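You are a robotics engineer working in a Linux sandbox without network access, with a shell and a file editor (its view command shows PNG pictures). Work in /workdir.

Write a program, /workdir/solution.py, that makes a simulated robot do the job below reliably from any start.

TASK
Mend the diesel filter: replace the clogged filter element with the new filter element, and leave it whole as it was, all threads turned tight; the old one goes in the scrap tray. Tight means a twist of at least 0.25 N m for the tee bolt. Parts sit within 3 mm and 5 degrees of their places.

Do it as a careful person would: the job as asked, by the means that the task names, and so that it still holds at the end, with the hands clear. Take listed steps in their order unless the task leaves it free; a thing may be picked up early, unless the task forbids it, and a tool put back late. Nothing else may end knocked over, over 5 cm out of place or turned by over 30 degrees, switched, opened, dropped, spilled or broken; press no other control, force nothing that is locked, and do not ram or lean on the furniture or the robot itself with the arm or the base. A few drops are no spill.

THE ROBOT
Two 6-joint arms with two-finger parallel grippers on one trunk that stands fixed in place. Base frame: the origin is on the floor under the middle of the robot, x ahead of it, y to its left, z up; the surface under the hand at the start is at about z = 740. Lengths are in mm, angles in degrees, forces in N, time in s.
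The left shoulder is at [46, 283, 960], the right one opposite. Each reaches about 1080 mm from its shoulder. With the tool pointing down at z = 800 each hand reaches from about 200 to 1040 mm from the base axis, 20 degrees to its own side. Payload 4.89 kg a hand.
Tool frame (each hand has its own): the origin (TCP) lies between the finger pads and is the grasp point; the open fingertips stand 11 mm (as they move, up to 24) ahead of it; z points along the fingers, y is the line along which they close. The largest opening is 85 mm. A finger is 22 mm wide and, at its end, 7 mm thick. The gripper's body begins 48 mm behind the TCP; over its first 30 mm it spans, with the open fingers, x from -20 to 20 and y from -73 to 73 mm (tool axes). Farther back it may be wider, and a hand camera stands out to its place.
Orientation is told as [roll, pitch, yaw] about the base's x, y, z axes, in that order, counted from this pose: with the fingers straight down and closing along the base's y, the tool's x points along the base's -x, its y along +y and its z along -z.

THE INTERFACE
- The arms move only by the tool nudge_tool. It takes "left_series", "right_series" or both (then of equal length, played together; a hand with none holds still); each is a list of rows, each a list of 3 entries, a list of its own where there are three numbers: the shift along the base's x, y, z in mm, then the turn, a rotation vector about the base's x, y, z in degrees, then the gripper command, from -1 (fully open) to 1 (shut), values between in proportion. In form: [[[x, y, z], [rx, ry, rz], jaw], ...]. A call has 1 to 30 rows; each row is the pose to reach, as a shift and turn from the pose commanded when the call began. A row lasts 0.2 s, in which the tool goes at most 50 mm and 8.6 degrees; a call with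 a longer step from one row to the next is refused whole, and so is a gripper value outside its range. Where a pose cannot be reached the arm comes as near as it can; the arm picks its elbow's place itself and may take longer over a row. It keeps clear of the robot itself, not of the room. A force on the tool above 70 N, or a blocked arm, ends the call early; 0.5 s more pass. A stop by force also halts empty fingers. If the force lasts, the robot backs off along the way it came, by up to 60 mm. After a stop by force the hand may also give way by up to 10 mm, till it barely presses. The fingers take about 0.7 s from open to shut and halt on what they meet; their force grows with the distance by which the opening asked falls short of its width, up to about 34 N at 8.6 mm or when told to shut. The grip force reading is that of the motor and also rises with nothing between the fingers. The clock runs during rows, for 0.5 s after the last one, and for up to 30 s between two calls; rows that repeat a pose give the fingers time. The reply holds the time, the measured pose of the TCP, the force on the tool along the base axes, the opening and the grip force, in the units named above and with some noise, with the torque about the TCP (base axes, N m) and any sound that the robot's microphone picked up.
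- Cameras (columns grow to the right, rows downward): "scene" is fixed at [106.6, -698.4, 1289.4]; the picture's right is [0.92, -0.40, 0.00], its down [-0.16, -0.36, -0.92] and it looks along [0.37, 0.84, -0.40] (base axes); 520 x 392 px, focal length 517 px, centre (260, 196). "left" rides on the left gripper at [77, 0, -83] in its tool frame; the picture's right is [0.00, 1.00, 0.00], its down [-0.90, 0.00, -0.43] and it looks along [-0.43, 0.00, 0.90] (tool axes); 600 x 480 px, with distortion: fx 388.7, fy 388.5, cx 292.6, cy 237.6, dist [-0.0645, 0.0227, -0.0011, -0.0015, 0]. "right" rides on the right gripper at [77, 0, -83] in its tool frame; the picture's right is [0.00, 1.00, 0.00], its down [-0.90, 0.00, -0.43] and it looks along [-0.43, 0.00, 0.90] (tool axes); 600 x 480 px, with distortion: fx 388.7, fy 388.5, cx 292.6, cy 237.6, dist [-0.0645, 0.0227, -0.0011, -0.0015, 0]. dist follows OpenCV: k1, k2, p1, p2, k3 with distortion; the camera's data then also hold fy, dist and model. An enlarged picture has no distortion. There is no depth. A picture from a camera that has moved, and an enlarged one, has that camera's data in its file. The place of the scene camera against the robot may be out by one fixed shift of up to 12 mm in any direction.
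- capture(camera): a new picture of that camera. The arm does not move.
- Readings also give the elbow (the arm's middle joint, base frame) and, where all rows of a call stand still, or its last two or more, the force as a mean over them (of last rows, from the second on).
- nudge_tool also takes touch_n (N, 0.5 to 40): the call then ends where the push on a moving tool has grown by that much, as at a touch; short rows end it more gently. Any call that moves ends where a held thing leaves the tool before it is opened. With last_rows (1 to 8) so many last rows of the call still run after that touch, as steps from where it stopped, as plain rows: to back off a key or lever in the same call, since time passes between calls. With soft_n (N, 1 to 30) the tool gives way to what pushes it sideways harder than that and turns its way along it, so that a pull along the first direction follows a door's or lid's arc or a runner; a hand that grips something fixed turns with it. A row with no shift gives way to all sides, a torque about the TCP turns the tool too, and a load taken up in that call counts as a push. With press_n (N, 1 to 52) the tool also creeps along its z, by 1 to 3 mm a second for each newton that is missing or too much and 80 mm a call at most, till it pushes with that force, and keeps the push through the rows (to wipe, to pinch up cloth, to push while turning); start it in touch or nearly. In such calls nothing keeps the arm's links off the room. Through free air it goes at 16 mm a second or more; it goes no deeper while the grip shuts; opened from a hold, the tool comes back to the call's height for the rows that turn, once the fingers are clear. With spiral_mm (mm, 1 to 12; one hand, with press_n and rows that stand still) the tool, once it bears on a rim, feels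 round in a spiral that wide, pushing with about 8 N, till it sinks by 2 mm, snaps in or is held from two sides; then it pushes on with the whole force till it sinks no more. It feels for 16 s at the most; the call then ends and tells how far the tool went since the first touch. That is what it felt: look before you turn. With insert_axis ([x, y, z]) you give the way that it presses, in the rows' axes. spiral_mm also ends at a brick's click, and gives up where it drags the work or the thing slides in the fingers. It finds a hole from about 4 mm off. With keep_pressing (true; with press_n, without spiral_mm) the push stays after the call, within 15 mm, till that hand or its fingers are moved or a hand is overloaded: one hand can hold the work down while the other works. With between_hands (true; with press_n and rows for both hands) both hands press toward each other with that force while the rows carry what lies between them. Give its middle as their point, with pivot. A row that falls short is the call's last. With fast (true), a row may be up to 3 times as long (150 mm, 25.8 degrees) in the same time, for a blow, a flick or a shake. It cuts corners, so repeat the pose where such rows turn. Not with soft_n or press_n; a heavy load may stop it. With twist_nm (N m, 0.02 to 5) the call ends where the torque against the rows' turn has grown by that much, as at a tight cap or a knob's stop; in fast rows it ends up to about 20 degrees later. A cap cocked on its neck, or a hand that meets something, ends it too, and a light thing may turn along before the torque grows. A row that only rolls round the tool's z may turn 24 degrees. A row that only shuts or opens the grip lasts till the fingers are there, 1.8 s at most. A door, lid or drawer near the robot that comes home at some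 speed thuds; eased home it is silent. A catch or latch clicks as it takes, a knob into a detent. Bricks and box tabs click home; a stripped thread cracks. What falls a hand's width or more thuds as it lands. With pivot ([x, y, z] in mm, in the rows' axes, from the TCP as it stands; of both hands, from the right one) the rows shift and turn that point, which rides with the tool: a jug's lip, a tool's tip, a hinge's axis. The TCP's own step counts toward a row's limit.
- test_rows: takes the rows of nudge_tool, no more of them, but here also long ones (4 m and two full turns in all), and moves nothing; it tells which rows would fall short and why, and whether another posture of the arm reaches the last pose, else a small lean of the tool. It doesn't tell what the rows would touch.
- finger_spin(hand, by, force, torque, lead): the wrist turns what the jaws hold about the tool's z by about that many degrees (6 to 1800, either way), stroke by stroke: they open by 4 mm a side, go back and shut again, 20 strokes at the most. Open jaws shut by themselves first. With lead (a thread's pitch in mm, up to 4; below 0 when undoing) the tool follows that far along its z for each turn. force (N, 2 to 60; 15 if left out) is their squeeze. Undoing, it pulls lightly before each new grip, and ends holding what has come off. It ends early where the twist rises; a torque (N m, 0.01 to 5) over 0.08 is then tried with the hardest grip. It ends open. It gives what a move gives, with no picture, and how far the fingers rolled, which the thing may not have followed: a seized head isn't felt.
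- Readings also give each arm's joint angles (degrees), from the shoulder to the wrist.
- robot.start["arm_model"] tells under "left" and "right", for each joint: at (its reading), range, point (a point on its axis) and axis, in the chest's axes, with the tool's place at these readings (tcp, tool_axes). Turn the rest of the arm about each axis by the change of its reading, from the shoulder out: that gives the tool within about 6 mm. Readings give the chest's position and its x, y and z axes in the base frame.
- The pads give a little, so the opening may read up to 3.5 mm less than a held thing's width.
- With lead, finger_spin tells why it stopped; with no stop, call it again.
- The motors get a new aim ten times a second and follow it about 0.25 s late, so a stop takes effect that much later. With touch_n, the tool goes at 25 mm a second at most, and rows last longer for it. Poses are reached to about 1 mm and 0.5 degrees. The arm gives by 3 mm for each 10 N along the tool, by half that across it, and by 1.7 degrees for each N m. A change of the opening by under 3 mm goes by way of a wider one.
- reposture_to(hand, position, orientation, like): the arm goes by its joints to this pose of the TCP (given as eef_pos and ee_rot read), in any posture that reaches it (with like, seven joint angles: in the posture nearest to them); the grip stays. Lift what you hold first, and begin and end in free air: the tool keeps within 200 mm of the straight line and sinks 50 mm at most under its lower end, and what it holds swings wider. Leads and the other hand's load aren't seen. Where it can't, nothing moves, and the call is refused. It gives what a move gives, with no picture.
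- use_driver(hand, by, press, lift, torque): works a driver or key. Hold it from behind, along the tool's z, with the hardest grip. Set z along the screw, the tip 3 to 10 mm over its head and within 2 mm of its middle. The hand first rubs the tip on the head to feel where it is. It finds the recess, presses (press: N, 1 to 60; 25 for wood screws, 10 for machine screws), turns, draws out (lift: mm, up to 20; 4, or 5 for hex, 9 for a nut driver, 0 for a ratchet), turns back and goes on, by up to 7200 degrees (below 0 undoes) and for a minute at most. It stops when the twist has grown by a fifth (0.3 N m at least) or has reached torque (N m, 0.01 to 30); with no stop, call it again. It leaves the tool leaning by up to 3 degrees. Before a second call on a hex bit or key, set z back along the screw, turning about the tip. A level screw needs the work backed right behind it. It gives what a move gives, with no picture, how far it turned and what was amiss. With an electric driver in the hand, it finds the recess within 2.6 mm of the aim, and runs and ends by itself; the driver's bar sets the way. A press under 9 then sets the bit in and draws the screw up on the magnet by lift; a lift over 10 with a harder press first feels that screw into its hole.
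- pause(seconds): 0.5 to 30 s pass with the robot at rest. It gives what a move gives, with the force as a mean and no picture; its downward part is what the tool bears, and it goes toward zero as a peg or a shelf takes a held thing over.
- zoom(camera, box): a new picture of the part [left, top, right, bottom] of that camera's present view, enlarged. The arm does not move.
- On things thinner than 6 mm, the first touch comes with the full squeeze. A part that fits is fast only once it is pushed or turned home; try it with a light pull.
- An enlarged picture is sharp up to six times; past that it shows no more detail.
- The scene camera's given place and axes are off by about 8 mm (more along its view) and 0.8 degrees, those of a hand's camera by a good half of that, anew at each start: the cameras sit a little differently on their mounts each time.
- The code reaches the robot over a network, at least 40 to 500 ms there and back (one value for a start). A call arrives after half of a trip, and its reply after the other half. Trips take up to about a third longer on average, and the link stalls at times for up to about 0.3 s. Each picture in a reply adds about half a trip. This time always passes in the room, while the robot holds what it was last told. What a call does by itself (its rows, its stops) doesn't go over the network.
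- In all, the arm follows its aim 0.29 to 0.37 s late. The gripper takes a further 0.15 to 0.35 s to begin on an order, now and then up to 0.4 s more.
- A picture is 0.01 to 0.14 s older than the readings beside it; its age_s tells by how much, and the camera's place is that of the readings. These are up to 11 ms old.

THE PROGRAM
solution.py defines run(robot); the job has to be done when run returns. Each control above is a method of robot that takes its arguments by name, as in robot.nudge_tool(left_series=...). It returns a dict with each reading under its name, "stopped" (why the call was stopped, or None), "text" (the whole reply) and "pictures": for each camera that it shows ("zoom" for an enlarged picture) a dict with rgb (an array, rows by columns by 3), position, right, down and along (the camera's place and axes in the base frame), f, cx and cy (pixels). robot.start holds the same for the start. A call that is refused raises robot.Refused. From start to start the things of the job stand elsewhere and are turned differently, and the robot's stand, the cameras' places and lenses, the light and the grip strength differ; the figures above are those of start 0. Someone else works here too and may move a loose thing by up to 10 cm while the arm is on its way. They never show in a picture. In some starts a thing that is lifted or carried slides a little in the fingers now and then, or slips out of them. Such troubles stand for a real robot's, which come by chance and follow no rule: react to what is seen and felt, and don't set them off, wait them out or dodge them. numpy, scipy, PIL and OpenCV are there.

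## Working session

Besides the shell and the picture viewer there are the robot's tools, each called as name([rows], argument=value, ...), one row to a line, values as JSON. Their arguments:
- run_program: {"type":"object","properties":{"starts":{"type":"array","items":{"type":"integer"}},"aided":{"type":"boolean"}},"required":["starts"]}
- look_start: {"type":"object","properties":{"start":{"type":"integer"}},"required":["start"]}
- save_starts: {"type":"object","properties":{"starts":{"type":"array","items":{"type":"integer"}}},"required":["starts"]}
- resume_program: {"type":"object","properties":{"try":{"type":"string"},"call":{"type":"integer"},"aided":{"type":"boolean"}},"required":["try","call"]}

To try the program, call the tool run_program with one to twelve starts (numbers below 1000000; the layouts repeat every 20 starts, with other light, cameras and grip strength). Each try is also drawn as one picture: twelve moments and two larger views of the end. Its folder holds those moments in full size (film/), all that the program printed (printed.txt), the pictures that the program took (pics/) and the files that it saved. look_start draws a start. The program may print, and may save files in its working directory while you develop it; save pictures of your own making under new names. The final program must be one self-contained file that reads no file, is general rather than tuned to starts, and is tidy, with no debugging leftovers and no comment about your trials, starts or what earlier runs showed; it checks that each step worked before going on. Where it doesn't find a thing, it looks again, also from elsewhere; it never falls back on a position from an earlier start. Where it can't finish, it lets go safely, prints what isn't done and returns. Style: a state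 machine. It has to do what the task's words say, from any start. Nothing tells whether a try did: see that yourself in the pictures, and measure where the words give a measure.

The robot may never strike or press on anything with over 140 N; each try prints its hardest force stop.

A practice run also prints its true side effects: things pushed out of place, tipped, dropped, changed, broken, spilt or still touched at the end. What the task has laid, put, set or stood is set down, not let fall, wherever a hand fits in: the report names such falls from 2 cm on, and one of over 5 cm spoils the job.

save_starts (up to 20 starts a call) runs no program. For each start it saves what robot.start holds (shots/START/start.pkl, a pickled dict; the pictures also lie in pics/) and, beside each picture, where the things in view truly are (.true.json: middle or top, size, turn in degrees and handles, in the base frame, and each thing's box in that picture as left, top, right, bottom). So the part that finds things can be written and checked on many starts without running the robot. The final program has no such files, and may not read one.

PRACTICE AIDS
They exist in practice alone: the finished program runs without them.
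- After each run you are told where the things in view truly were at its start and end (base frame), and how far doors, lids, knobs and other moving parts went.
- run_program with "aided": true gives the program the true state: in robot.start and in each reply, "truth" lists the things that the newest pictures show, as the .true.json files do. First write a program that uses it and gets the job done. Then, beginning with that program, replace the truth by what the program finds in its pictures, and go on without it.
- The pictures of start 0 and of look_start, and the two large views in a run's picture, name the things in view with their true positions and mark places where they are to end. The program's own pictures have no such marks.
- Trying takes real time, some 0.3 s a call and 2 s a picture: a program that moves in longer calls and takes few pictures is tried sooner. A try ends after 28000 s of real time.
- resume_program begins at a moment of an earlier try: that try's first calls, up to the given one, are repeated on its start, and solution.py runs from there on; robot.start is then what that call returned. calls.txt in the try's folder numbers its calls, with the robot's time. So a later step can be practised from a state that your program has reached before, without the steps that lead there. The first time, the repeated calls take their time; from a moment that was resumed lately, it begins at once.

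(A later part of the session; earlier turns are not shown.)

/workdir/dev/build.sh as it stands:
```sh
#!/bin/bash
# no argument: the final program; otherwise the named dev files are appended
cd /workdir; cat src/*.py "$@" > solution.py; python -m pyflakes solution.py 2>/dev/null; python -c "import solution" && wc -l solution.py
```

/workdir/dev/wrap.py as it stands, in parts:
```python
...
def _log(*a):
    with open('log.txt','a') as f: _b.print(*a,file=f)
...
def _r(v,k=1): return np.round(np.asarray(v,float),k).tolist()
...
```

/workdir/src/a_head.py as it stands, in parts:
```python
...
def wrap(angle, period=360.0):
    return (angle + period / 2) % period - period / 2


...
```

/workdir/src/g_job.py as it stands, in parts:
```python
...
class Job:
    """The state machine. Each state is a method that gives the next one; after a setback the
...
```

run_program(starts=[0,2,4,6,9,12,19,21,23,25], aided=true)

```text
start 0: the program ran to its end; ended at 592 s after 260 calls; force stops 0; side effects: none; picture: runs/018_start0/film.png
truly, at the start (base frame, mm): new filter element middle [445.0, -117.0, 776.0], turned 174.0 degrees; filter lid middle [470.0, 90.0, 880.0], turned -90.0 degrees; tee bolt middle [470.0, 90.0, 887.0], turned -90.0 degrees; scrap tray top [320.0, -65.0, 744.0], turned -90.0 degrees; yellow plug middle [448.0, -187.0, 748.0], turned -90.0 degrees; yellow plug middle [448.0, -283.0, 748.0], turned -90.0 degrees; red plug middle [448.0, -352.0, 748.0], turned -90.0 degrees; wiring chart middle [726.0, -400.0, 873.0], turned -90.0 degrees; yellow lead middle [335.0, -235.0, 743.0]; scrap tray middle [320.0, -65.0, 752.0], turned -90.0 degrees; leaflet middle [728.0, 96.0, 873.0], turned -90.0 degrees; red plug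 middle [448.0, -448.0, 748.0], turned -90.0 degrees
truly, at the end (base frame, mm): filter lid middle [470.0, 90.0, 880.0], turned -90.0 degrees; tee bolt middle [470.0, 90.0, 887.0], turned 64.0 degrees; clogged filter element middle [320.0, -65.0, 780.0], turned -90.0 degrees; scrap tray top [320.0, -65.0, 744.0], turned -90.0 degrees; scrap tray middle [320.0, -65.0, 752.0], turned -90.0 degrees; yellow plug middle [448.0, -187.0, 748.0], turned -90.0 degrees; yellow lead middle [335.0, -235.0, 743.0]; red plug middle [448.0, -448.0, 748.0], turned -90.0 degrees; yellow plug middle [448.0, -283.0, 748.0], turned -90.0 degrees; red plug middle [448.0, -352.0, 748.0], turned -90.0 degrees; wiring chart middle [726.0, -400.0, 873.0], turned -90.0 degrees; red lead middle [335.0, -400.0, 743.0]
Done: the filter is mended.

start 2: the program ran to its end; ended at 563 s after 257 calls; force stops 0; side effects: none; picture: runs/018_start2/film.png
truly, at the start (base frame, mm): new filter element middle [443.0, -74.0, 776.0], turned 107.0 degrees; filter lid middle [470.0, 90.0, 880.0], turned -90.0 degrees; tee bolt middle [470.0, 90.0, 887.0], turned -90.0 degrees; scrap tray top [320.0, -65.0, 744.0], turned -90.0 degrees; yellow plug middle [448.0, -187.0, 748.0], turned -90.0 degrees; yellow plug middle [448.0, -283.0, 748.0], turned -90.0 degrees; leaflet middle [695.0, 134.0, 873.0], turned -82.0 degrees; red plug middle [448.0, -352.0, 748.0], turned -90.0 degrees; wiring chart middle [726.0, -400.0, 873.0], turned -90.0 degrees; yellow lead middle [335.0, -235.0, 743.0]; scrap tray middle [320.0, -65.0, 752.0], turned -90.0 degrees; red plug middle [448.0, -448.0, 748.0], turned -90.0 degrees; red lead middle [335.0, -400.0, 743.0]
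truly, at the end (base frame, mm): filter lid middle [471.0, 90.0, 880.0], turned -90.0 degrees; tee bolt middle [470.0, 90.0, 887.0], turned 66.0 degrees; clogged filter element middle [320.0, -66.0, 780.0], turned -90.0 degrees; scrap tray top [320.0, -65.0, 744.0], turned -90.0 degrees; scrap tray middle [320.0, -65.0, 752.0], turned -90.0 degrees; yellow plug middle [448.0, -187.0, 748.0], turned -90.0 degrees; yellow lead middle [335.0, -235.0, 743.0]; red plug middle [448.0, -448.0, 748.0], turned -90.0 degrees; yellow plug middle [448.0, -283.0, 748.0], turned -90.0 degrees; red plug middle [448.0, -352.0, 748.0], turned -90.0 degrees; red lead middle [335.0, -400.0, 743.0]; wiring chart middle [726.0, -400.0, 873.0], turned -90.0 degrees
Done: the filter is mended.

start 4: the program ran to its end; ended at 615 s after 260 calls; force stops 0; side effects: none; picture: runs/018_start4/film.png
truly, at the start (base frame, mm): new filter element middle [460.0, -67.0, 776.0], turned -68.0 degrees; filter lid middle [470.0, 140.0, 880.0], turned -90.0 degrees; tee bolt middle [470.0, 140.0, 887.0], turned -90.0 degrees; scrap tray top [320.0, -15.0, 744.0], turned -90.0 degrees; leaflet middle [693.0, 185.0, 873.0], turned -86.0 degrees; feeder arm middle [309.0, 433.0, 773.0], turned -70.0 degrees; yellow plug middle [448.0, -137.0, 748.0], turned -90.0 degrees; jaw crown middle [525.0, 475.0, 750.0], turned -90.0 degrees; top nut middle [415.0, 475.0, 750.0], turned -90.0 degrees; drive shaft middle [305.0, 518.0, 802.0], turned -90.0 degrees
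truly, at the end (base frame, mm): filter lid middle [470.0, 140.0, 880.0], turned -90.0 degrees; tee bolt middle [470.0, 140.0, 887.0], turned 68.0 degrees; clogged filter element middle [320.0, -15.0, 780.0], turned -90.0 degrees; scrap tray top [320.0, -15.0, 744.0], turned -90.0 degrees; scrap tray middle [320.0, -15.0, 752.0], turned -90.0 degrees; yellow plug middle [448.0, -137.0, 748.0], turned -90.0 degrees; yellow lead middle [335.0, -185.0, 743.0]; red plug middle [448.0, -398.0, 748.0], turned -90.0 degrees; yellow plug middle [448.0, -233.0, 748.0], turned -90.0 degrees
Done: the filter is mended.

start 6: the program ran to its end; ended at 597 s after 262 calls; force stops 0; side effects: none; picture: runs/018_start6/film.png
truly, at the start (base frame, mm): new filter element middle [566.0, -58.0, 776.0], turned 137.0 degrees; filter lid middle [570.0, 140.0, 880.0], turned -90.0 degrees; tee bolt middle [570.0, 140.0, 887.0], turned -90.0 degrees; scrap tray top [420.0, -15.0, 744.0], turned -90.0 degrees; yellow plug middle [548.0, -137.0, 748.0], turned -90.0 degrees; yellow plug middle [548.0, -233.0, 748.0], turned -90.0 degrees; leaflet middle [799.0, 146.0, 873.0], turned -95.0 degrees; yellow lead middle [435.0, -185.0, 743.0]; red plug middle [548.0, -302.0, 748.0], turned -90.0 degrees; feeder arm middle [409.0, 433.0, 773.0], turned -70.0 degrees; scrap tray middle [420.0, -15.0, 752.0], turned -90.0 degrees; jaw crown middle [625.0, 475.0, 750.0], turned -90.0 degrees; top nut middle [515.0, 475.0, 750.0], turned -90.0 degrees; drive shaft middle [405.0, 518.0, 802.0], turned -90.0 degrees
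truly, at the end (base frame, mm): filter lid middle [569.0, 140.0, 880.0], turned -90.0 degrees; tee bolt middle [570.0, 140.0, 887.0], turned 62.0 degrees; clogged filter element middle [420.0, -15.0, 780.0], turned -90.0 degrees; scrap tray top [420.0, -15.0, 744.0], turned -90.0 degrees; scrap tray middle [420.0, -15.0, 752.0], turned -90.0 degrees; yellow plug middle [548.0, -137.0, 748.0], turned -90.0 degrees; yellow lead middle [435.0, -185.0, 743.0]; yellow plug middle [548.0, -233.0, 748.0], turned -90.0 degrees; red plug middle [548.0, -398.0, 748.0], turned -90.0 degrees; red lead middle [435.0, -350.0, 743.0]
Done: the filter is mended.

start 9: the program ran to its end; ended at 557 s after 259 calls; force stops 0; side effects: none; picture: runs/018_start9/film.png
truly, at the start (base frame, mm): new filter element middle [540.0, -100.0, 776.0], turned -32.0 degrees; filter lid middle [470.0, 90.0, 880.0], turned -90.0 degrees; tee bolt middle [470.0, 90.0, 887.0], turned -90.0 degrees; scrap tray top [320.0, -65.0, 744.0], turned -90.0 degrees; yellow plug middle [448.0, -187.0, 748.0], turned -90.0 degrees; yellow plug middle [448.0, -283.0, 748.0], turned -90.0 degrees; red plug middle [448.0, -352.0, 748.0], turned -90.0 degrees; wiring chart middle [726.0, -400.0, 873.0], turned -90.0 degrees; yellow lead middle [335.0, -235.0, 743.0]; feeder arm middle [309.0, 383.0, 773.0], turned -70.0 degrees; jaw crown middle [525.0, 425.0, 750.0], turned -90.0 degrees; top nut middle [415.0, 425.0, 750.0], turned -90.0 degrees; drive shaft middle [305.0, 468.0, 802.0], turned -90.0 degrees; scrap tray middle [320.0, -65.0, 752.0], turned -90.0 degrees; leaflet middle [717.0, 125.0, 873.0], turned -93.0 degrees; red plug middle [448.0, -448.0, 748.0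], turned -90.0 degrees
truly, at the end (base frame, mm): filter lid middle [470.0, 90.0, 880.0], turned -90.0 degrees; tee bolt middle [470.0, 90.0, 887.0], turned 61.0 degrees; clogged filter element middle [320.0, -65.0, 780.0], turned -90.0 degrees; scrap tray middle [320.0, -65.0, 752.0], turned -90.0 degrees; yellow plug middle [448.0, -187.0, 748.0], turned -90.0 degrees; yellow lead middle [335.0, -235.0, 743.0]; red plug middle [448.0, -448.0, 748.0], turned -90.0 degrees; yellow plug middle [448.0, -283.0, 748.0], turned -90.0 degrees; red plug middle [448.0, -352.0, 748.0], turned -90.0 degrees; wiring chart middle [726.0, -400.0, 873.0], turned -90.0 degrees; red lead middle [335.0, -400.0, 743.0]
Done: the filter is mended.

start 12: the program ran to its end; ended at 539 s after 258 calls; force stops 0; side effects: none; picture: runs/018_start12/film.png
truly, at the start (base frame, mm): new filter element middle [551.0, -93.0, 776.0], turned -37.0 degrees; filter lid middle [470.0, 90.0, 880.0], turned -90.0 degrees; tee bolt middle [470.0, 90.0, 887.0], turned -90.0 degrees; scrap tray top [320.0, -65.0, 744.0], turned -90.0 degrees; wiring chart middle [726.0, -400.0, 873.0], turned -90.0 degrees; yellow plug middle [448.0, -283.0, 748.0], turned -90.0 degrees; yellow plug middle [448.0, -187.0, 748.0], turned -90.0 degrees; red plug middle [448.0, -352.0, 748.0], turned -90.0 degrees; leaflet middle [714.0, 90.0, 873.0], turned -90.0 degrees
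truly, at the end (base frame, mm): filter lid middle [470.0, 90.0, 880.0], turned -90.0 degrees; tee bolt middle [470.0, 90.0, 887.0], turned 61.0 degrees; clogged filter element middle [320.0, -65.0, 780.0], turned -90.0 degrees; scrap tray middle [320.0, -65.0, 752.0], turned -90.0 degrees; yellow plug middle [448.0, -187.0, 748.0], turned -90.0 degrees; yellow lead middle [335.0, -235.0, 743.0]; red plug middle [448.0, -448.0, 748.0], turned -90.0 degrees; yellow plug middle [448.0, -283.0, 748.0], turned -90.0 degrees; red plug middle [448.0, -352.0, 748.0], turned -90.0 degrees; red lead middle [335.0, -400.0, 743.0]; wiring chart middle [726.0, -400.0, 873.0], turned -90.0 degrees
Done: the filter is mended.

start 19: the program ran to its end; ended at 584 s after 259 calls; force stops 0; side effects: none; picture: runs/018_start19/film.png
truly, at the start (base frame, mm): new filter element middle [458.0, -90.0, 776.0], turned -8.0 degrees; filter lid middle [470.0, 90.0, 880.0], turned -90.0 degrees; tee bolt middle [470.0, 90.0, 887.0], turned -90.0 degrees; scrap tray top [320.0, -65.0, 744.0], turned -90.0 degrees; leaflet middle [662.0, 78.0, 873.0], turned -87.0 degrees; jaw crown middle [525.0, 425.0, 750.0], turned -90.0 degrees; yellow plug middle [448.0, -187.0, 748.0], turned -90.0 degrees; top nut middle [415.0, 425.0, 750.0], turned -90.0 degrees; yellow plug middle [448.0, -283.0, 748.0], turned -90.0 degrees
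truly, at the end (base frame, mm): filter lid middle [470.0, 90.0, 880.0], turned -89.0 degrees; tee bolt middle [470.0, 90.0, 887.0], turned 51.0 degrees; clogged filter element middle [320.0, -65.0, 780.0], turned -90.0 degrees; scrap tray top [320.0, -65.0, 744.0], turned -90.0 degrees; scrap tray middle [320.0, -65.0, 752.0], turned -90.0 degrees; yellow plug middle [448.0, -187.0, 748.0], turned -90.0 degrees; yellow lead middle [335.0, -235.0, 743.0]; red plug middle [448.0, -448.0, 748.0], turned -90.0 degrees; yellow plug middle [448.0, -283.0, 748.0], turned -90.0 degrees; red plug middle [448.0, -352.0, 748.0], turned -90.0 degrees; wiring chart middle [726.0, -400.0, 873.0], turned -90.0 degrees; red lead middle [335.0, -400.0, 743.0]
Done: the filter is mended.

start 21: the program ran to its end; ended at 665 s after 288 calls; force stops 0; side effects: none; picture: runs/018_start21/film.png
truly, at the start (base frame, mm): new filter element middle [475.0, -100.0, 776.0], turned -171.0 degrees; filter lid middle [470.0, 90.0, 880.0], turned -90.0 degrees; tee bolt middle [470.0, 90.0, 887.0], turned -90.0 degrees; scrap tray top [320.0, -65.0, 744.0], turned -90.0 degrees; yellow plug middle [448.0, -187.0, 748.0], turned -90.0 degrees; leaflet middle [697.0, 120.0, 873.0], turned -87.0 degrees; wiring chart middle [726.0, -400.0, 873.0], turned -90.0 degrees; yellow plug middle [448.0, -283.0, 748.0], turned -90.0 degrees; red plug middle [448.0, -352.0, 748.0], turned -90.0 degrees
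truly, at the end (base frame, mm): filter lid middle [471.0, 90.0, 880.0], turned -90.0 degrees; tee bolt middle [470.0, 90.0, 887.0], turned 62.0 degrees; clogged filter element middle [320.0, -65.0, 780.0], turned -90.0 degrees; scrap tray top [320.0, -65.0, 744.0], turned -90.0 degrees; scrap tray middle [320.0, -65.0, 752.0], turned -90.0 degrees; yellow plug middle [448.0, -187.0, 748.0], turned -90.0 degrees; yellow lead middle [335.0, -235.0, 743.0]; red plug middle [448.0, -448.0, 748.0], turned -90.0 degrees; yellow plug middle [448.0, -283.0, 748.0], turned -90.0 degrees; red plug middle [448.0, -352.0, 748.0], turned -90.0 degrees; wiring chart middle [726.0, -400.0, 873.0], turned -90.0 degrees; red lead middle [335.0, -400.0, 743.0]
  setback: the part slipped out of the fingers
Done: the filter is mended.

start 23: the program ran to its end; ended at 542 s after 261 calls; force stops 0; side effects: none; picture: runs/018_start23/film.png
truly, at the start (base frame, mm): new filter element middle [668.0, 41.0, 776.0], turned -158.0 degrees; filter lid middle [570.0, 90.0, 880.0], turned -90.0 degrees; tee bolt middle [570.0, 90.0, 887.0], turned -90.0 degrees; scrap tray top [420.0, -65.0, 744.0], turned -90.0 degrees; jaw crown middle [625.0, 425.0, 750.0], turned -90.0 degrees; feeder arm middle [409.0, 383.0, 773.0], turned -70.0 degrees; top nut middle [515.0, 425.0, 750.0], turned -90.0 degrees; drive shaft middle [405.0, 468.0, 802.0], turned -90.0 degrees; leaflet middle [814.0, 90.0, 873.0], turned -90.0 degrees; yellow plug middle [548.0, -187.0, 748.0], turned -90.0 degrees; yellow plug middle [548.0, -283.0, 748.0], turned -90.0 degrees; yellow lead middle [435.0, -235.0, 743.0]; parts block middle [405.0, 465.0, 763.0], turned -90.0 degrees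; red plug middle [548.0, -352.0, 748.0], turned -90.0 degrees
truly, at the end (base frame, mm): filter lid middle [569.0, 90.0, 880.0], turned -90.0 degrees; tee bolt middle [570.0, 90.0, 887.0], turned 63.0 degrees; clogged filter element middle [420.0, -65.0, 780.0], turned -90.0 degrees; scrap tray top [420.0, -65.0, 744.0], turned -90.0 degrees; scrap tray middle [420.0, -65.0, 752.0], turned -90.0 degrees; yellow plug middle [548.0, -187.0, 748.0], turned -90.0 degrees; yellow lead middle [435.0, -235.0, 743.0]; red plug middle [548.0, -448.0, 748.0], turned -90.0 degrees; yellow plug middle [548.0, -283.0, 748.0], turned -90.0 degrees; red lead middle [435.0, -400.0, 743.0]
Done: the filter is mended.

start 25: the program ran to its end; ended at 656 s after 283 calls; force stops 0; side effects: none; picture: runs/018_start25/film.png
truly, at the start (base frame, mm): new filter element middle [559.0, -9.0, 776.0], turned -33.0 degrees; filter lid middle [570.0, 190.0, 880.0], turned -90.0 degrees; tee bolt middle [570.0, 190.0, 887.0], turned -90.0 degrees; scrap tray top [420.0, 35.0, 744.0], turned -90.0 degrees; yellow plug middle [548.0, -87.0, 748.0], turned -90.0 degrees; yellow plug middle [549.0, -183.0, 748.0], turned -90.0 degrees; yellow lead middle [435.0, -135.0, 743.0]; red plug middle [549.0, -252.0, 748.0], turned -90.0 degrees; drive shaft middle [405.0, 568.0, 802.0], turned -90.0 degrees; feeder arm middle [409.0, 483.0, 773.0], turned -70.0 degrees; scrap tray middle [420.0, 35.0, 752.0], turned -90.0 degrees; red lead middle [435.0, -300.0, 743.0]; top nut middle [515.0, 525.0, 750.0], turned -90.0 degrees; red plug middle [549.0, -348.0, 748.0], turned -90.0 degrees; wiring chart middle [826.0, -300.0, 873.0], turned -90.0 degrees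; parts block middle [405.0, 565.0, 763.0], turned -90.0 degrees
truly, at the end (base frame, mm): filter lid middle [570.0, 191.0, 880.0], turned -90.0 degrees; tee bolt middle [570.0, 190.0, 887.0], turned 62.0 degrees; clogged filter element middle [421.0, 35.0, 780.0], turned -90.0 degrees; scrap tray top [420.0, 35.0, 744.0], turned -90.0 degrees; scrap tray middle [420.0, 35.0, 752.0], turned -90.0 degrees; yellow plug middle [548.0, -87.0, 748.0], turned -90.0 degrees; yellow lead middle [435.0, -135.0, 743.0]; yellow plug middle [549.0, -183.0, 748.0], turned -90.0 degrees
  setback: the new element is no longer where it was
Done: the filter is mended.
```

```bash
cd /workdir; grep -n -B6 -A45 "setback" runs/018_start21/log.txt | cut -c1-200 | grep -v test_rows;  grep -n -B4 -A28 "setback" runs/018_start25/log.txt | cut -c1-200| grep -v test_rows
```

```text
180-149 331.0 4  [475.1, -100.1, 852.0] [-0.2, -0.2, -10.8] F [0.7, 0.3, 0.5] T 0.0 o 85.2   
181-150 336.2 21 {'touch_n': 4.0} [475.1, -100.3, 796.2] [-0.2, -0.2, -10.8] F [0.9, 0.3, 0.2] T -0.05 o 85.2   
182-151 picture 26 
183-    confirm new element [475.4, -100.3, 775.9] tilt 0.0 yaw 64 err [0.4, -0.3, -0.1] true tilt 0 0.93/1.00 0.93/1.00 (0.1s)
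184-152 339.4 2  [475.1, -100.4, 796.3] [0.2, 0.1, -10.8] F [-0.08, -0.02, 0.03] T 0.02 o 53.2   
185-153 342.2 10  [475.1, -101.0, 917.9] [0.1, -0.1, -10.8] F [0.8, 0.6, 0.2] T -0.03 o 0.1 ): the held thing left the tool;  new [463, -116, 776]y-178t0
186:##   setback: the part slipped out of the fingers
187-## recover
188-154 pause  
189-155 347.7 9  [475.4, -101.0, 1019.5] [0.1, -0.1, -10.8] F [0.0, -0.2, -0.1] T 0.02 o 0.1   
190-156 349.8 1  [475.4, -101.0, 1019.5] [0.1, -0.1, -10.8] F [0.24, 0.19, 0.08] T -0.02 o 85.1   
191-## survey
193-158 352.3 6  [475.1, -100.8, 1130.0] [0.0, -0.2, -10.8] F [0.3, 0.9, 0.4] T -0.02 o 85.1   
194-159 356.0 14  [359.1, 311.5, 1129.6] [0.0, -0.3, -0.2] F [-0.6, -0.2, -0.7] T -0.04 o 85.1   
195-160 picture 27 
197-162 359.5 9  [330.2, 90.5, 1130.0] [-0.1, 0.0, -0.2] F [0.1, 0.1, 0.5] T 0.03 o 85.1   
198-163 picture 28 
200-165 363.0 9  [350.3, -129.6, 1129.8] [-0.1, 0.0, -0.2] F [0.6, -0.2, -0.3] T 0.01 o 85.1   
201-166 picture 29 
202-    confirm lid [469.9, 271.2, 775.9] tilt 0.0 yaw 0 err [-0.1, 1.2, -0.1] true tilt 0 0.90/0.65 0.90/0.65 (0.3s)
203-    see_bolt_in_lid bolt [468.7, 271.4, 793.0] tilt 0.0 yaw -89 err [-1.3, 1.4, -0.0] true tilt 2 0.75 (0.9s)
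204-    confirm tray [319.9, -64.9, 751.9] tilt 0.0 yaw -0 err [-0.1, 0.1, -0.1] true tilt 0 0.77/0.70 0.77/0.70 (0.2s)
205-    confirm clogged element [319.2, -64.3, 779.9] tilt 0.0 yaw 0 err [-0.8, 0.7, -0.1] true tilt 0 0.95/0.63 0.95/0.63 (0.2s)
206-    confirm new element NOT THERE 0.95/0.63 0.95/0.63 (0.0s)
207-    search new element [463.2, -115.5, 775.0] tilt 0.2 yaw -173 err [0.2, 0.5, -1.0] true tilt 0 0.84/0.63 (5.9s)
209-168 374.3 11  [463.1, -116.0, 1129.8] [0.1, 0.2, 60.1] F [0.3, 0.2, -0.4] T -0.03 o 85.1   
210-169 376.7 7  [463.7, -114.3, 969.4] [0.1, 0.2, 60.0] F [-0.9, 0.4, -0.1] T 0.04 o 85.1   
211-170 picture 30 
213-172 382.1 19  [463.1, -115.4, 969.9] [0.0, -0.1, -60.1] F [-0.4, -0.4, -0.6] T 0.01 o 85.1   
214-173 picture 31 
215-    search new element [462.7, -115.4, 773.6] tilt 0.3 yaw 20 err [-0.3, 0.6, -2.4] true tilt 0 0.93/1.00 (0.5s)
216-## fit new element
218-    plan (21, 54, 85) pick [5.0, 0.0, 0.0] put [5.0, 0.0, 0.0] at [470.1, 90.3, 855.9] (1.2s)
219-175 387.9 12  [462.5, -116.1, 970.1] [0.0, -0.1, 5.1] F [0.1, 0.1, 0.4] T 0.01 o 85.1   
220-176 390.1 6  [462.9, -115.6, 861.5] [0.0, -0.1, 5.1] F [-0.6, 0.6, -0.1] T -0.01 o 85.1   
221-177 picture 32 
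222-    confirm new element [462.7, -115.3, 775.9] tilt 0.0 yaw 20 err [-0.3, 0.7, -0.1] true tilt 0 1.00/1.00 1.00/1.00 (0.1s)
223-178 392.4 4  [462.8, -115.6, 851.8] [0.0, -0.1, 5.1] F [-0.8, 0.4, -0.4] T -0.01 o 85.1   
224-179 397.5 21 {'touch_n': 4.0} [462.1, -115.5, 797.2] [0.0, -0.1, 5.1] F [-0.4, -0.3, -0.5] T 0.0 o 85.1   
225-180 picture 33 
226-    confirm new element [463.3, -115.6, 775.9] tilt 0.0 yaw 20 err [0.3, 0.4, -0.1] true tilt 0 0.97/1.00 0.97/1.00 (0.1s)
227-181 400.7 2  [462.2, -115.4, 797.4] [0.0, -0.1, 5.1] F [0.13, 0.12, 0.2] T -0.01 o 53.7   new [463, -115, 776]y-178t0
228-182 403.6 10  [462.8, -115.1, 923.6] [0.0, -0.1, 5.1] F [-0.5, 0.0, -0.4] T -0.05 o 53.7   new [463, -115, 902]y-178t0
229-183 407.4 14  [468.3, 90.5, 924.0] [0.0, -0.1, 5.1] F [0.0, 0.5, -0.8] T 0.01 o 53.7   new [469, 91, 903]y-178t0
230-184 409.2 4  [469.5, 90.0, 917.9] [0.0, -0.1, 5.1] F [0.0, 0.4, -0.6] T -0.01 o 53.7   new [470, 90, 896]y-178t0
231-185 picture 34 
176-146 325.1 7  [559.8, -9.5, 880.4] [0.1, 0.0, 7.1] F [-0.2, -0.7, -0.8] T 0.02 o 84.9   
177-147 326.9 4  [559.2, -10.3, 861.2] [0.1, 0.0, 7.1] F [-0.7, -0.1, -0.2] T 0.01 o 84.9   new [658, 7, 776]y-35t0
178-148 picture 25 
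179-    confirm new element NOT THERE 0.02/1.00 0.03/1.00 (0.1s)
180:##   setback: the new element is no longer where it was
181-## recover
182-149 pause  
183-150 333.4 11  [557.9, -8.6, 1019.3] [0.1, 0.0, 7.1] F [0.8, 0.2, -0.5] T 0.02 o 84.9   
184-## survey
186-152 335.9 6  [559.0, -8.7, 1130.3] [0.1, -0.1, 7.1] F [0.1, -1.4, 0.8] T -0.02 o 84.9   
187-153 339.6 14  [460.2, 408.2, 1128.5] [-0.1, 0.1, -0.1] F [-0.3, 0.3, -0.5] T 0.02 o 84.9   
188-154 picture 26 
190-156 343.2 9  [428.0, 189.6, 1130.7] [-0.1, 0.1, -0.1] F [0.3, 0.3, 0.1] T 0.0 o 84.9   
191-157 picture 27 
193-159 346.9 9  [449.9, -30.7, 1129.5] [0.1, 0.1, -0.1] F [-0.4, -0.8, 0.0] T -0.01 o 84.9   
194-160 picture 28 
195-    confirm lid [569.3, 369.8, 775.6] tilt 0.0 yaw 0 err [0.3, -0.2, -0.4] true tilt 0 0.91/0.65 0.91/0.65 (0.3s)
196-    see_bolt_in_lid bolt [569.9, 369.4, 794.0] tilt 0.0 yaw 89 err [-0.1, -0.6, 1.0] true tilt 0 0.77 (1.1s)
197-    confirm tray [419.8, 34.7, 751.6] tilt 0.0 yaw 0 err [-0.2, -0.3, -0.4] true tilt 0 0.78/0.75 0.77/0.75 (0.2s)
198-    confirm clogged element [420.0, 34.8, 779.6] tilt 0.0 yaw -0 err [-1.0, -0.2, -0.4] true tilt 0 0.87/0.63 0.87/0.63 (0.2s)
199-    confirm new element NOT THERE 0.87/0.63 0.87/0.63 (0.0s)
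200-    search new element [657.3, 6.2, 776.9] tilt 0.4 yaw -130 err [-0.7, -0.8, 0.9] true tilt 0 0.99/0.69 (6.7s)
202-162 359.3 11  [657.4, 7.0, 1128.9] [-0.1, 0.1, 60.2] F [-0.9, -0.6, -0.2] T -0.01 o 84.9   
203-163 361.6 7  [656.2, 6.9, 969.7] [-0.2, 0.1, 60.2] F [0.8, 0.5, -0.1] T -0.01 o 84.9   
204-164 picture 29 
206-166 367.4 19  [657.3, 6.3, 969.7] [0.1, -0.1, -60.1] F [-0.7, 0.9, 0.1] T 0.0 o 84.9   
207-167 picture 30 
208-    search new element [657.7, 6.6, 774.3] tilt 0.3 yaw 86 err [-0.3, -0.4, -1.7] true tilt 0 0.91/1.00 (0.5s)
```

View /workdir/runs/018_start21/film.png

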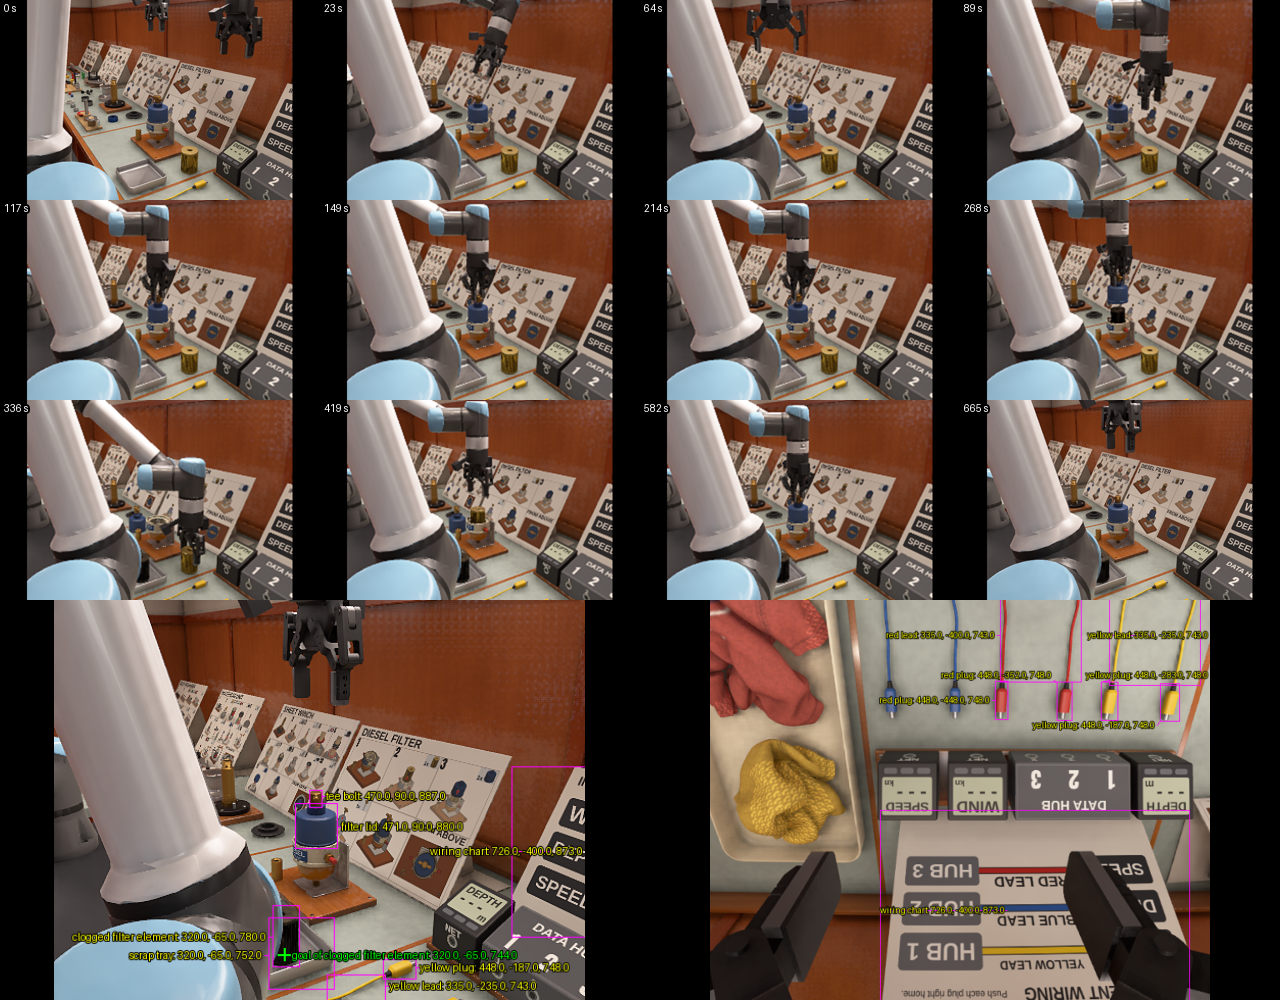

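```bash
cd /workdir && cat > dev/inject.py <<'EOF'


# ======== practice only: lets parts fall at random moments, to exercise the recovery
_DROPS=DROPS_HERE
_rng=None; _plan={}
def _inject(robot,kw):
    global _rng
    job=_S['job']
    if _rng is None:
        _rng=np.random.default_rng(int(abs(sum(robot.start['left_eef_pos'])*10+sum(robot.start['left_ft_force'])*1000))+SEED_HERE)
        for k,share in _DROPS.items(): _plan[k]=[int(_rng.random()<share),_rng.uniform(0.15,0.85)]
    if not job.hand.load or 'left_series' not in kw or len(kw)>1 or len(kw['left_series'])<7: return
    key=_S.get('state')
    if key not in _plan: return
    if _plan[key][0]>0: _plan[key][0]-=1; return
    rows=[list(r) for r in kw['left_series']]; k=max(0,int(_plan.pop(key)[1]*len(rows))-1)
    rows=(rows+[list(rows[-1]) for _ in range(9)])[:30]
    w=1-2*min(job.arm.opening+8,85)/85
    for r in rows[k:k+4]: r[2]=w
    _log('!! drop injected at row',k,'of',len(kw['left_series']),_r(rows[k][0],0))
    return {'left_series':rows}
_print0=print
def print(*a):
    if not a[0].startswith(' '): _S['state']=a[0]
    _print0(*a)
def _stop(self):
    self.tight=True; return self.withdraw
_stop.__name__='tighten_bolt'
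if SKIP_HERE: Job.tighten_bolt=_stop
EOF
cat > dev/inj.sh <<'EOF'
#!/bin/bash
# usage: inj.sh "{'state':share of traverses}" seed skip_tighten
cd /workdir; sed "s/DROPS_HERE/$1/; s/SEED_HERE/$2/; s/SKIP_HERE/$3/" dev/inject.py > /tmp/inj.py; dev/build.sh dev/wrap.py /tmp/inj.py
EOF
chmod +x dev/inj.sh; cat > dev/sum.sh <<'EOF'
#!/bin/bash
# short account of a practice run
for r in "$@"; do echo "=== $r"; awk '/^!!/{print; getline; print "   ", substr($0,index($0," o "))} /^##|search|plan |Trace|Error/{print}' $r/log.txt | sed -n '/!!/,$p' | grep -v "## recover\|## survey\|## withdraw" | cut -c1-170; done
EOF
chmod +x dev/sum.sh; dev/inj.sh "{'scrap clogged element':0.6,'fit new element':0.8}" 0 True
```

```text
1366 solution.py
```

run_program(starts=[0,1,2,3,4,5,6,7], aided=true)

```text
start 0: the program ran to its end; ended at 565 s after 264 calls; force stops 0; side effects: none; picture: runs/019_start0/film.png
truly, at the start (base frame, mm): new filter element middle [445.0, -117.0, 776.0], turned 174.0 degrees; filter lid middle [470.0, 90.0, 880.0], turned -90.0 degrees; tee bolt middle [470.0, 90.0, 887.0], turned -90.0 degrees; scrap tray top [320.0, -65.0, 744.0], turned -90.0 degrees; yellow plug middle [448.0, -187.0, 748.0], turned -90.0 degrees; yellow plug middle [448.0, -283.0, 748.0], turned -90.0 degrees; red plug middle [448.0, -352.0, 748.0], turned -90.0 degrees; wiring chart middle [726.0, -400.0, 873.0], turned -90.0 degrees; yellow lead middle [335.0, -235.0, 743.0]; scrap tray middle [320.0, -65.0, 752.0], turned -90.0 degrees; leaflet middle [728.0, 96.0, 873.0], turned -90.0 degrees; red plug middle [448.0, -448.0, 748.0], turned -90.0 degrees
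truly, at the end (base frame, mm): filter lid middle [470.0, 89.0, 880.0], turned -90.0 degrees; tee bolt middle [470.0, 90.0, 895.0], turned 89.0 degrees; clogged filter element middle [320.0, -66.0, 780.0], turned -92.0 degrees; scrap tray top [320.0, -66.0, 744.0], turned -90.0 degrees; leaflet middle [728.0, 96.0, 873.0], turned -90.0 degrees; red plug middle [448.0, -448.0, 748.0], turned -90.0 degrees; red plug middle [448.0, -352.0, 748.0], turned -90.0 degrees; scrap tray middle [320.0, -66.0, 752.0], turned -90.0 degrees; wiring chart middle [726.0, -400.0, 873.0], turned -90.0 degrees; red lead middle [335.0, -400.0, 743.0]
  setback: the part slipped out of the fingers
  setback: stopped in row 3 (left hand): the held thing left the tool; the commanded pose is now the measured one
  setback: the part slipped out of the fingers
Done: the filter is mended.

start 1: the program did not end by itself; ended at 61 s after 43 calls; force stops 0; side effects: none; picture: runs/019_start1/film.png
truly, at the start (base frame, mm): new filter element middle [475.0, -100.0, 776.0], turned -171.0 degrees; filter lid middle [470.0, 90.0, 880.0], turned -90.0 degrees; tee bolt middle [470.0, 90.0, 887.0], turned -90.0 degrees; scrap tray top [320.0, -65.0, 744.0], turned -90.0 degrees; leaflet middle [697.0, 120.0, 873.0], turned -87.0 degrees; yellow plug middle [448.0, -187.0, 748.0], turned -90.0 degrees; yellow plug middle [448.0, -283.0, 748.0], turned -90.0 degrees; wiring chart middle [726.0, -400.0, 873.0], turned -90.0 degrees; red plug middle [448.0, -352.0, 748.0], turned -90.0 degrees; yellow lead middle [335.0, -235.0, 743.0]; jaw crown middle [525.0, 425.0, 750.0], turned -90.0 degrees; scrap tray middle [320.0, -65.0, 752.0], turned -90.0 degrees
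truly, at the end (base frame, mm): new filter element middle [475.0, -100.0, 776.0], turned -171.0 degrees; filter lid middle [470.0, 90.0, 880.0], turned -90.0 degrees; tee bolt middle [470.0, 90.0, 887.0], turned -90.0 degrees; scrap tray top [320.0, -65.0, 744.0], turned -90.0 degrees; scrap tray middle [320.0, -65.0, 752.0], turned -90.0 degrees; yellow lead middle [335.0, -235.0, 743.0]; yellow plug middle [448.0, -187.0, 748.0], turned -90.0 degrees; yellow plug middle [448.0, -283.0, 748.0], turned -90.0 degrees; red plug middle [448.0, -352.0, 748.0], turned -90.0 degrees; red lead middle [335.0, -400.0, 743.0]; red plug middle [448.0, -448.0, 748.0], turned -90.0 degrees; leaflet middle [697.0, 120.0, 873.0], turned -87.0 degrees; wiring chart middle [726.0, -400.0, 873.0], turned -90.0 degrees

start 2: the program ran to its end; ended at 613 s after 296 calls; force stops 0; side effects: none; picture: runs/019_start2/film.png
truly, at the start (base frame, mm): new filter element middle [443.0, -74.0, 776.0], turned 107.0 degrees; filter lid middle [470.0, 90.0, 880.0], turned -90.0 degrees; tee bolt middle [470.0, 90.0, 887.0], turned -90.0 degrees; scrap tray top [320.0, -65.0, 744.0], turned -90.0 degrees; yellow plug middle [448.0, -187.0, 748.0], turned -90.0 degrees; yellow plug middle [448.0, -283.0, 748.0], turned -90.0 degrees; leaflet middle [695.0, 134.0, 873.0], turned -82.0 degrees; red plug middle [448.0, -352.0, 748.0], turned -90.0 degrees; wiring chart middle [726.0, -400.0, 873.0], turned -90.0 degrees; yellow lead middle [335.0, -235.0, 743.0]; scrap tray middle [320.0, -65.0, 752.0], turned -90.0 degrees; red plug middle [448.0, -448.0, 748.0], turned -90.0 degrees; red lead middle [335.0, -400.0, 743.0]
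truly, at the end (base frame, mm): filter lid middle [470.0, 90.0, 880.0], turned -90.0 degrees; tee bolt middle [470.0, 90.0, 895.0], turned 101.0 degrees; clogged filter element middle [320.0, -65.0, 780.0], turned -91.0 degrees; scrap tray top [320.0, -65.0, 744.0], turned -90.0 degrees; leaflet middle [695.0, 134.0, 873.0], turned -82.0 degrees; red plug middle [448.0, -448.0, 748.0], turned -90.0 degrees; red plug middle [448.0, -352.0, 748.0], turned -90.0 degrees; scrap tray middle [320.0, -65.0, 752.0], turned -90.0 degrees; red lead middle [335.0, -400.0, 743.0]; wiring chart middle [726.0, -400.0, 873.0], turned -90.0 degrees
  setback: the part slipped out of the fingers
  setback: stopped in row 3 (left hand): the held thing left the tool; the commanded pose is now the measured one
  setback: the hand met something on its way to the clogged element
  setback: the new element does not go down
Done: the filter is mended.

start 3: the program ran to its end; ended at 350 s after 177 calls; force stops 0; side effects: none; picture: runs/019_start3/film.png
truly, at the start (base frame, mm): new filter element middle [668.0, 41.0, 776.0], turned -158.0 degrees; filter lid middle [570.0, 90.0, 880.0], turned -90.0 degrees; tee bolt middle [570.0, 90.0, 887.0], turned -90.0 degrees; scrap tray top [420.0, -65.0, 744.0], turned -90.0 degrees; feeder arm middle [409.0, 383.0, 773.0], turned -70.0 degrees; yellow plug middle [548.0, -187.0, 748.0], turned -90.0 degrees; drive shaft middle [405.0, 468.0, 802.0], turned -90.0 degrees; yellow plug middle [548.0, -283.0, 748.0], turned -90.0 degrees; yellow lead middle [435.0, -235.0, 743.0]; red plug middle [548.0, -352.0, 748.0], turned -90.0 degrees; top nut middle [515.0, 425.0, 750.0], turned -90.0 degrees
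truly, at the end (base frame, mm): new filter element middle [668.0, 41.0, 776.0], turned -158.0 degrees; filter lid middle [570.0, -90.0, 776.0], turned -90.0 degrees; tee bolt middle [571.0, -89.0, 793.0], turned 94.0 degrees; clogged filter element middle [570.0, 90.0, 856.0], turned -89.0 degrees; scrap tray top [420.0, -65.0, 744.0], turned -90.0 degrees; leaflet middle [814.0, 90.0, 873.0], turned -90.0 degrees; red plug middle [548.0, -448.0, 748.0], turned -90.0 degrees; red lead middle [435.0, -400.0, 743.0]; scrap tray middle [420.0, -65.0, 752.0], turned -90.0 degrees
  setback: the part slipped out of the fingers
  setback: the clogged element is no longer where it was
  setback: the clogged element is no longer where it was
Not done: the clogged element is not in the scrap tray; the new element is not in the housing; the lid is not back on; the tee bolt has not been tightened

start 4: the program ran to its end; ended at 592 s after 263 calls; force stops 0; side effects: element old was dropped, not set down; picture: runs/019_start4/film.png
truly, at the start (base frame, mm): new filter element middle [460.0, -67.0, 776.0], turned -68.0 degrees; filter lid middle [470.0, 140.0, 880.0], turned -90.0 degrees; tee bolt middle [470.0, 140.0, 887.0], turned -90.0 degrees; scrap tray top [320.0, -15.0, 744.0], turned -90.0 degrees; leaflet middle [693.0, 185.0, 873.0], turned -86.0 degrees; feeder arm middle [309.0, 433.0, 773.0], turned -70.0 degrees; yellow plug middle [448.0, -137.0, 748.0], turned -90.0 degrees; jaw crown middle [525.0, 475.0, 750.0], turned -90.0 degrees; top nut middle [415.0, 475.0, 750.0], turned -90.0 degrees; drive shaft middle [305.0, 518.0, 802.0], turned -90.0 degrees
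truly, at the end (base frame, mm): filter lid middle [470.0, 140.0, 880.0], turned -90.0 degrees; tee bolt middle [470.0, 140.0, 895.0], turned 91.0 degrees; clogged filter element middle [320.0, -15.0, 780.0], turned -90.0 degrees; scrap tray top [320.0, -15.0, 744.0], turned -90.0 degrees; leaflet middle [693.0, 185.0, 873.0], turned -86.0 degrees; red plug middle [448.0, -398.0, 748.0], turned -90.0 degrees; scrap tray middle [320.0, -15.0, 752.0], turned -90.0 degrees
  setback: the part slipped out of the fingers
  setback: stopped in row 3 (left hand): the held thing left the tool; the commanded pose is now the measured one
  setback: the part slipped out of the fingers
Done: the filter is mended.

start 5: the program ran to its end; ended at 575 s after 291 calls; force stops 0; side effects: none; picture: runs/019_start5/film.png
truly, at the start (base frame, mm): new filter element middle [559.0, -10.0, 776.0], turned -33.0 degrees; filter lid middle [570.0, 190.0, 880.0], turned -90.0 degrees; tee bolt middle [570.0, 190.0, 887.0], turned -90.0 degrees; scrap tray top [420.0, 35.0, 744.0], turned -90.0 degrees; feeder arm middle [409.0, 483.0, 773.0], turned -70.0 degrees; yellow plug middle [548.0, -87.0, 748.0], turned -90.0 degrees; scrap tray middle [420.0, 35.0, 752.0], turned -90.0 degrees; drive shaft middle [405.0, 568.0, 802.0], turned -90.0 degrees; yellow lead middle [435.0, -135.0, 743.0]; yellow plug middle [548.0, -183.0, 748.0], turned -90.0 degrees; top nut middle [515.0, 525.0, 750.0], turned -90.0 degrees; parts block middle [405.0, 565.0, 763.0], turned -90.0 degrees; red plug middle [548.0, -252.0, 748.0], turned -90.0 degrees; jaw crown middle [625.0, 525.0, 750.0], turned -90.0 degrees; thrust washer middle [405.0, 640.0, 764.0], turned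 -90.0 degrees; red lead middle [435.0, -300.0, 743.0]
truly, at the end (base frame, mm): filter lid middle [569.0, 190.0, 880.0], turned -90.0 degrees; tee bolt middle [570.0, 190.0, 895.0], turned 92.0 degrees; clogged filter element middle [421.0, 35.0, 780.0], turned -99.0 degrees; scrap tray top [420.0, 35.0, 744.0], turned -90.0 degrees; leaflet middle [799.0, 242.0, 873.0], turned -84.0 degrees; scrap tray middle [420.0, 35.0, 752.0], turned -90.0 degrees
  setback: the part slipped out of the fingers
  setback: the part slipped out of the fingers
  setback: stopped in row 3 (left hand): the held thing left the tool; the commanded pose is now the measured one
  setback: the part slipped out of the fingers
Done: the filter is mended.

start 6: the program ran to its end; ended at 483 s after 224 calls; force stops 0; side effects: element old on the floor; element old was dropped, not set down; picture: runs/019_start6/film.png
truly, at the start (base frame, mm): new filter element middle [566.0, -58.0, 776.0], turned 137.0 degrees; filter lid middle [570.0, 140.0, 880.0], turned -90.0 degrees; tee bolt middle [570.0, 140.0, 887.0], turned -90.0 degrees; scrap tray top [420.0, -15.0, 744.0], turned -90.0 degrees; yellow plug middle [548.0, -137.0, 748.0], turned -90.0 degrees; yellow plug middle [548.0, -233.0, 748.0], turned -90.0 degrees; leaflet middle [799.0, 146.0, 873.0], turned -95.0 degrees; yellow lead middle [435.0, -185.0, 743.0]; red plug middle [548.0, -302.0, 748.0], turned -90.0 degrees; feeder arm middle [409.0, 433.0, 773.0], turned -70.0 degrees; scrap tray middle [420.0, -15.0, 752.0], turned -90.0 degrees; jaw crown middle [625.0, 475.0, 750.0], turned -90.0 degrees; top nut middle [515.0, 475.0, 750.0], turned -90.0 degrees; drive shaft middle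 [405.0, 518.0, 802.0], turned -90.0 degrees
truly, at the end (base frame, mm): new filter element middle [566.0, -58.0, 776.0], turned 137.0 degrees; filter lid middle [570.0, 320.0, 776.0], turned -90.0 degrees; tee bolt middle [569.0, 321.0, 793.0], turned 88.0 degrees; scrap tray top [420.0, -15.0, 744.0], turned -90.0 degrees; jaw crown middle [625.0, 475.0, 750.0], turned -90.0 degrees; drive shaft middle [405.0, 518.0, 802.0], turned -90.0 degrees; top nut middle [515.0, 475.0, 750.0], turned -90.0 degrees; leaflet middle [814.0, 645.0, 873.0], turned -90.0 degrees; feeder arm middle [409.0, 433.0, 773.0], turned -70.0 degrees; red plug middle [548.0, -398.0, 748.0], turned -90.0 degrees; parts block middle [405.0, 515.0, 763.0], turned -90.0 degrees; thrust washer middle [405.0, 590.0, 764.0], turned -90.0 degrees; red lead middle [435.0, -350.0, 743.0]
  setback: the part slipped out of the fingers
  setback: the arm fell short of its aim
  setback: the arm fell short of its aim
  setback: the clogged element is not to be seen
Not done: the clogged element is not in the scrap tray; the new element is not in the housing; the lid is not back on; the tee bolt has not been tightened

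start 7: the program did not end by itself; ended at 65 s after 43 calls; force stops 0; side effects: none; picture: runs/019_start7/film.png
truly, at the start (base frame, mm): new filter element middle [554.0, -19.0, 776.0], turned 152.0 degrees; filter lid middle [520.0, 140.0, 880.0], turned -90.0 degrees; tee bolt middle [520.0, 140.0, 887.0], turned -90.0 degrees; scrap tray top [370.0, -15.0, 744.0], turned -90.0 degrees; jaw crown middle [575.0, 475.0, 750.0], turned -90.0 degrees; leaflet middle [728.0, 156.0, 873.0], turned -94.0 degrees; top nut middle [465.0, 475.0, 750.0], turned -90.0 degrees; yellow plug middle [498.0, -137.0, 748.0], turned -90.0 degrees; yellow plug middle [498.0, -233.0, 748.0], turned -90.0 degrees; red plug middle [498.0, -302.0, 748.0], turned -90.0 degrees; yellow lead middle [385.0, -185.0, 743.0]; leaflet middle [764.0, 645.0, 873.0], turned -90.0 degrees
truly, at the end (base frame, mm): new filter element middle [554.0, -19.0, 776.0], turned 152.0 degrees; filter lid middle [520.0, 140.0, 880.0], turned -90.0 degrees; tee bolt middle [520.0, 140.0, 887.0], turned -90.0 degrees; scrap tray top [370.0, -15.0, 744.0], turned -90.0 degrees; scrap tray middle [370.0, -15.0, 752.0], turned -90.0 degrees; yellow lead middle [385.0, -185.0, 743.0]; yellow plug middle [498.0, -137.0, 748.0], turned -90.0 degrees; yellow plug middle [498.0, -233.0, 748.0], turned -90.0 degrees; red plug middle [498.0, -302.0, 748.0], turned -90.0 degrees; red lead middle [385.0, -350.0, 743.0]; leaflet middle [728.0, 156.0, 873.0], turned -94.0 degrees; red plug middle [498.0, -398.0, 748.0], turned -90.0 degrees
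```

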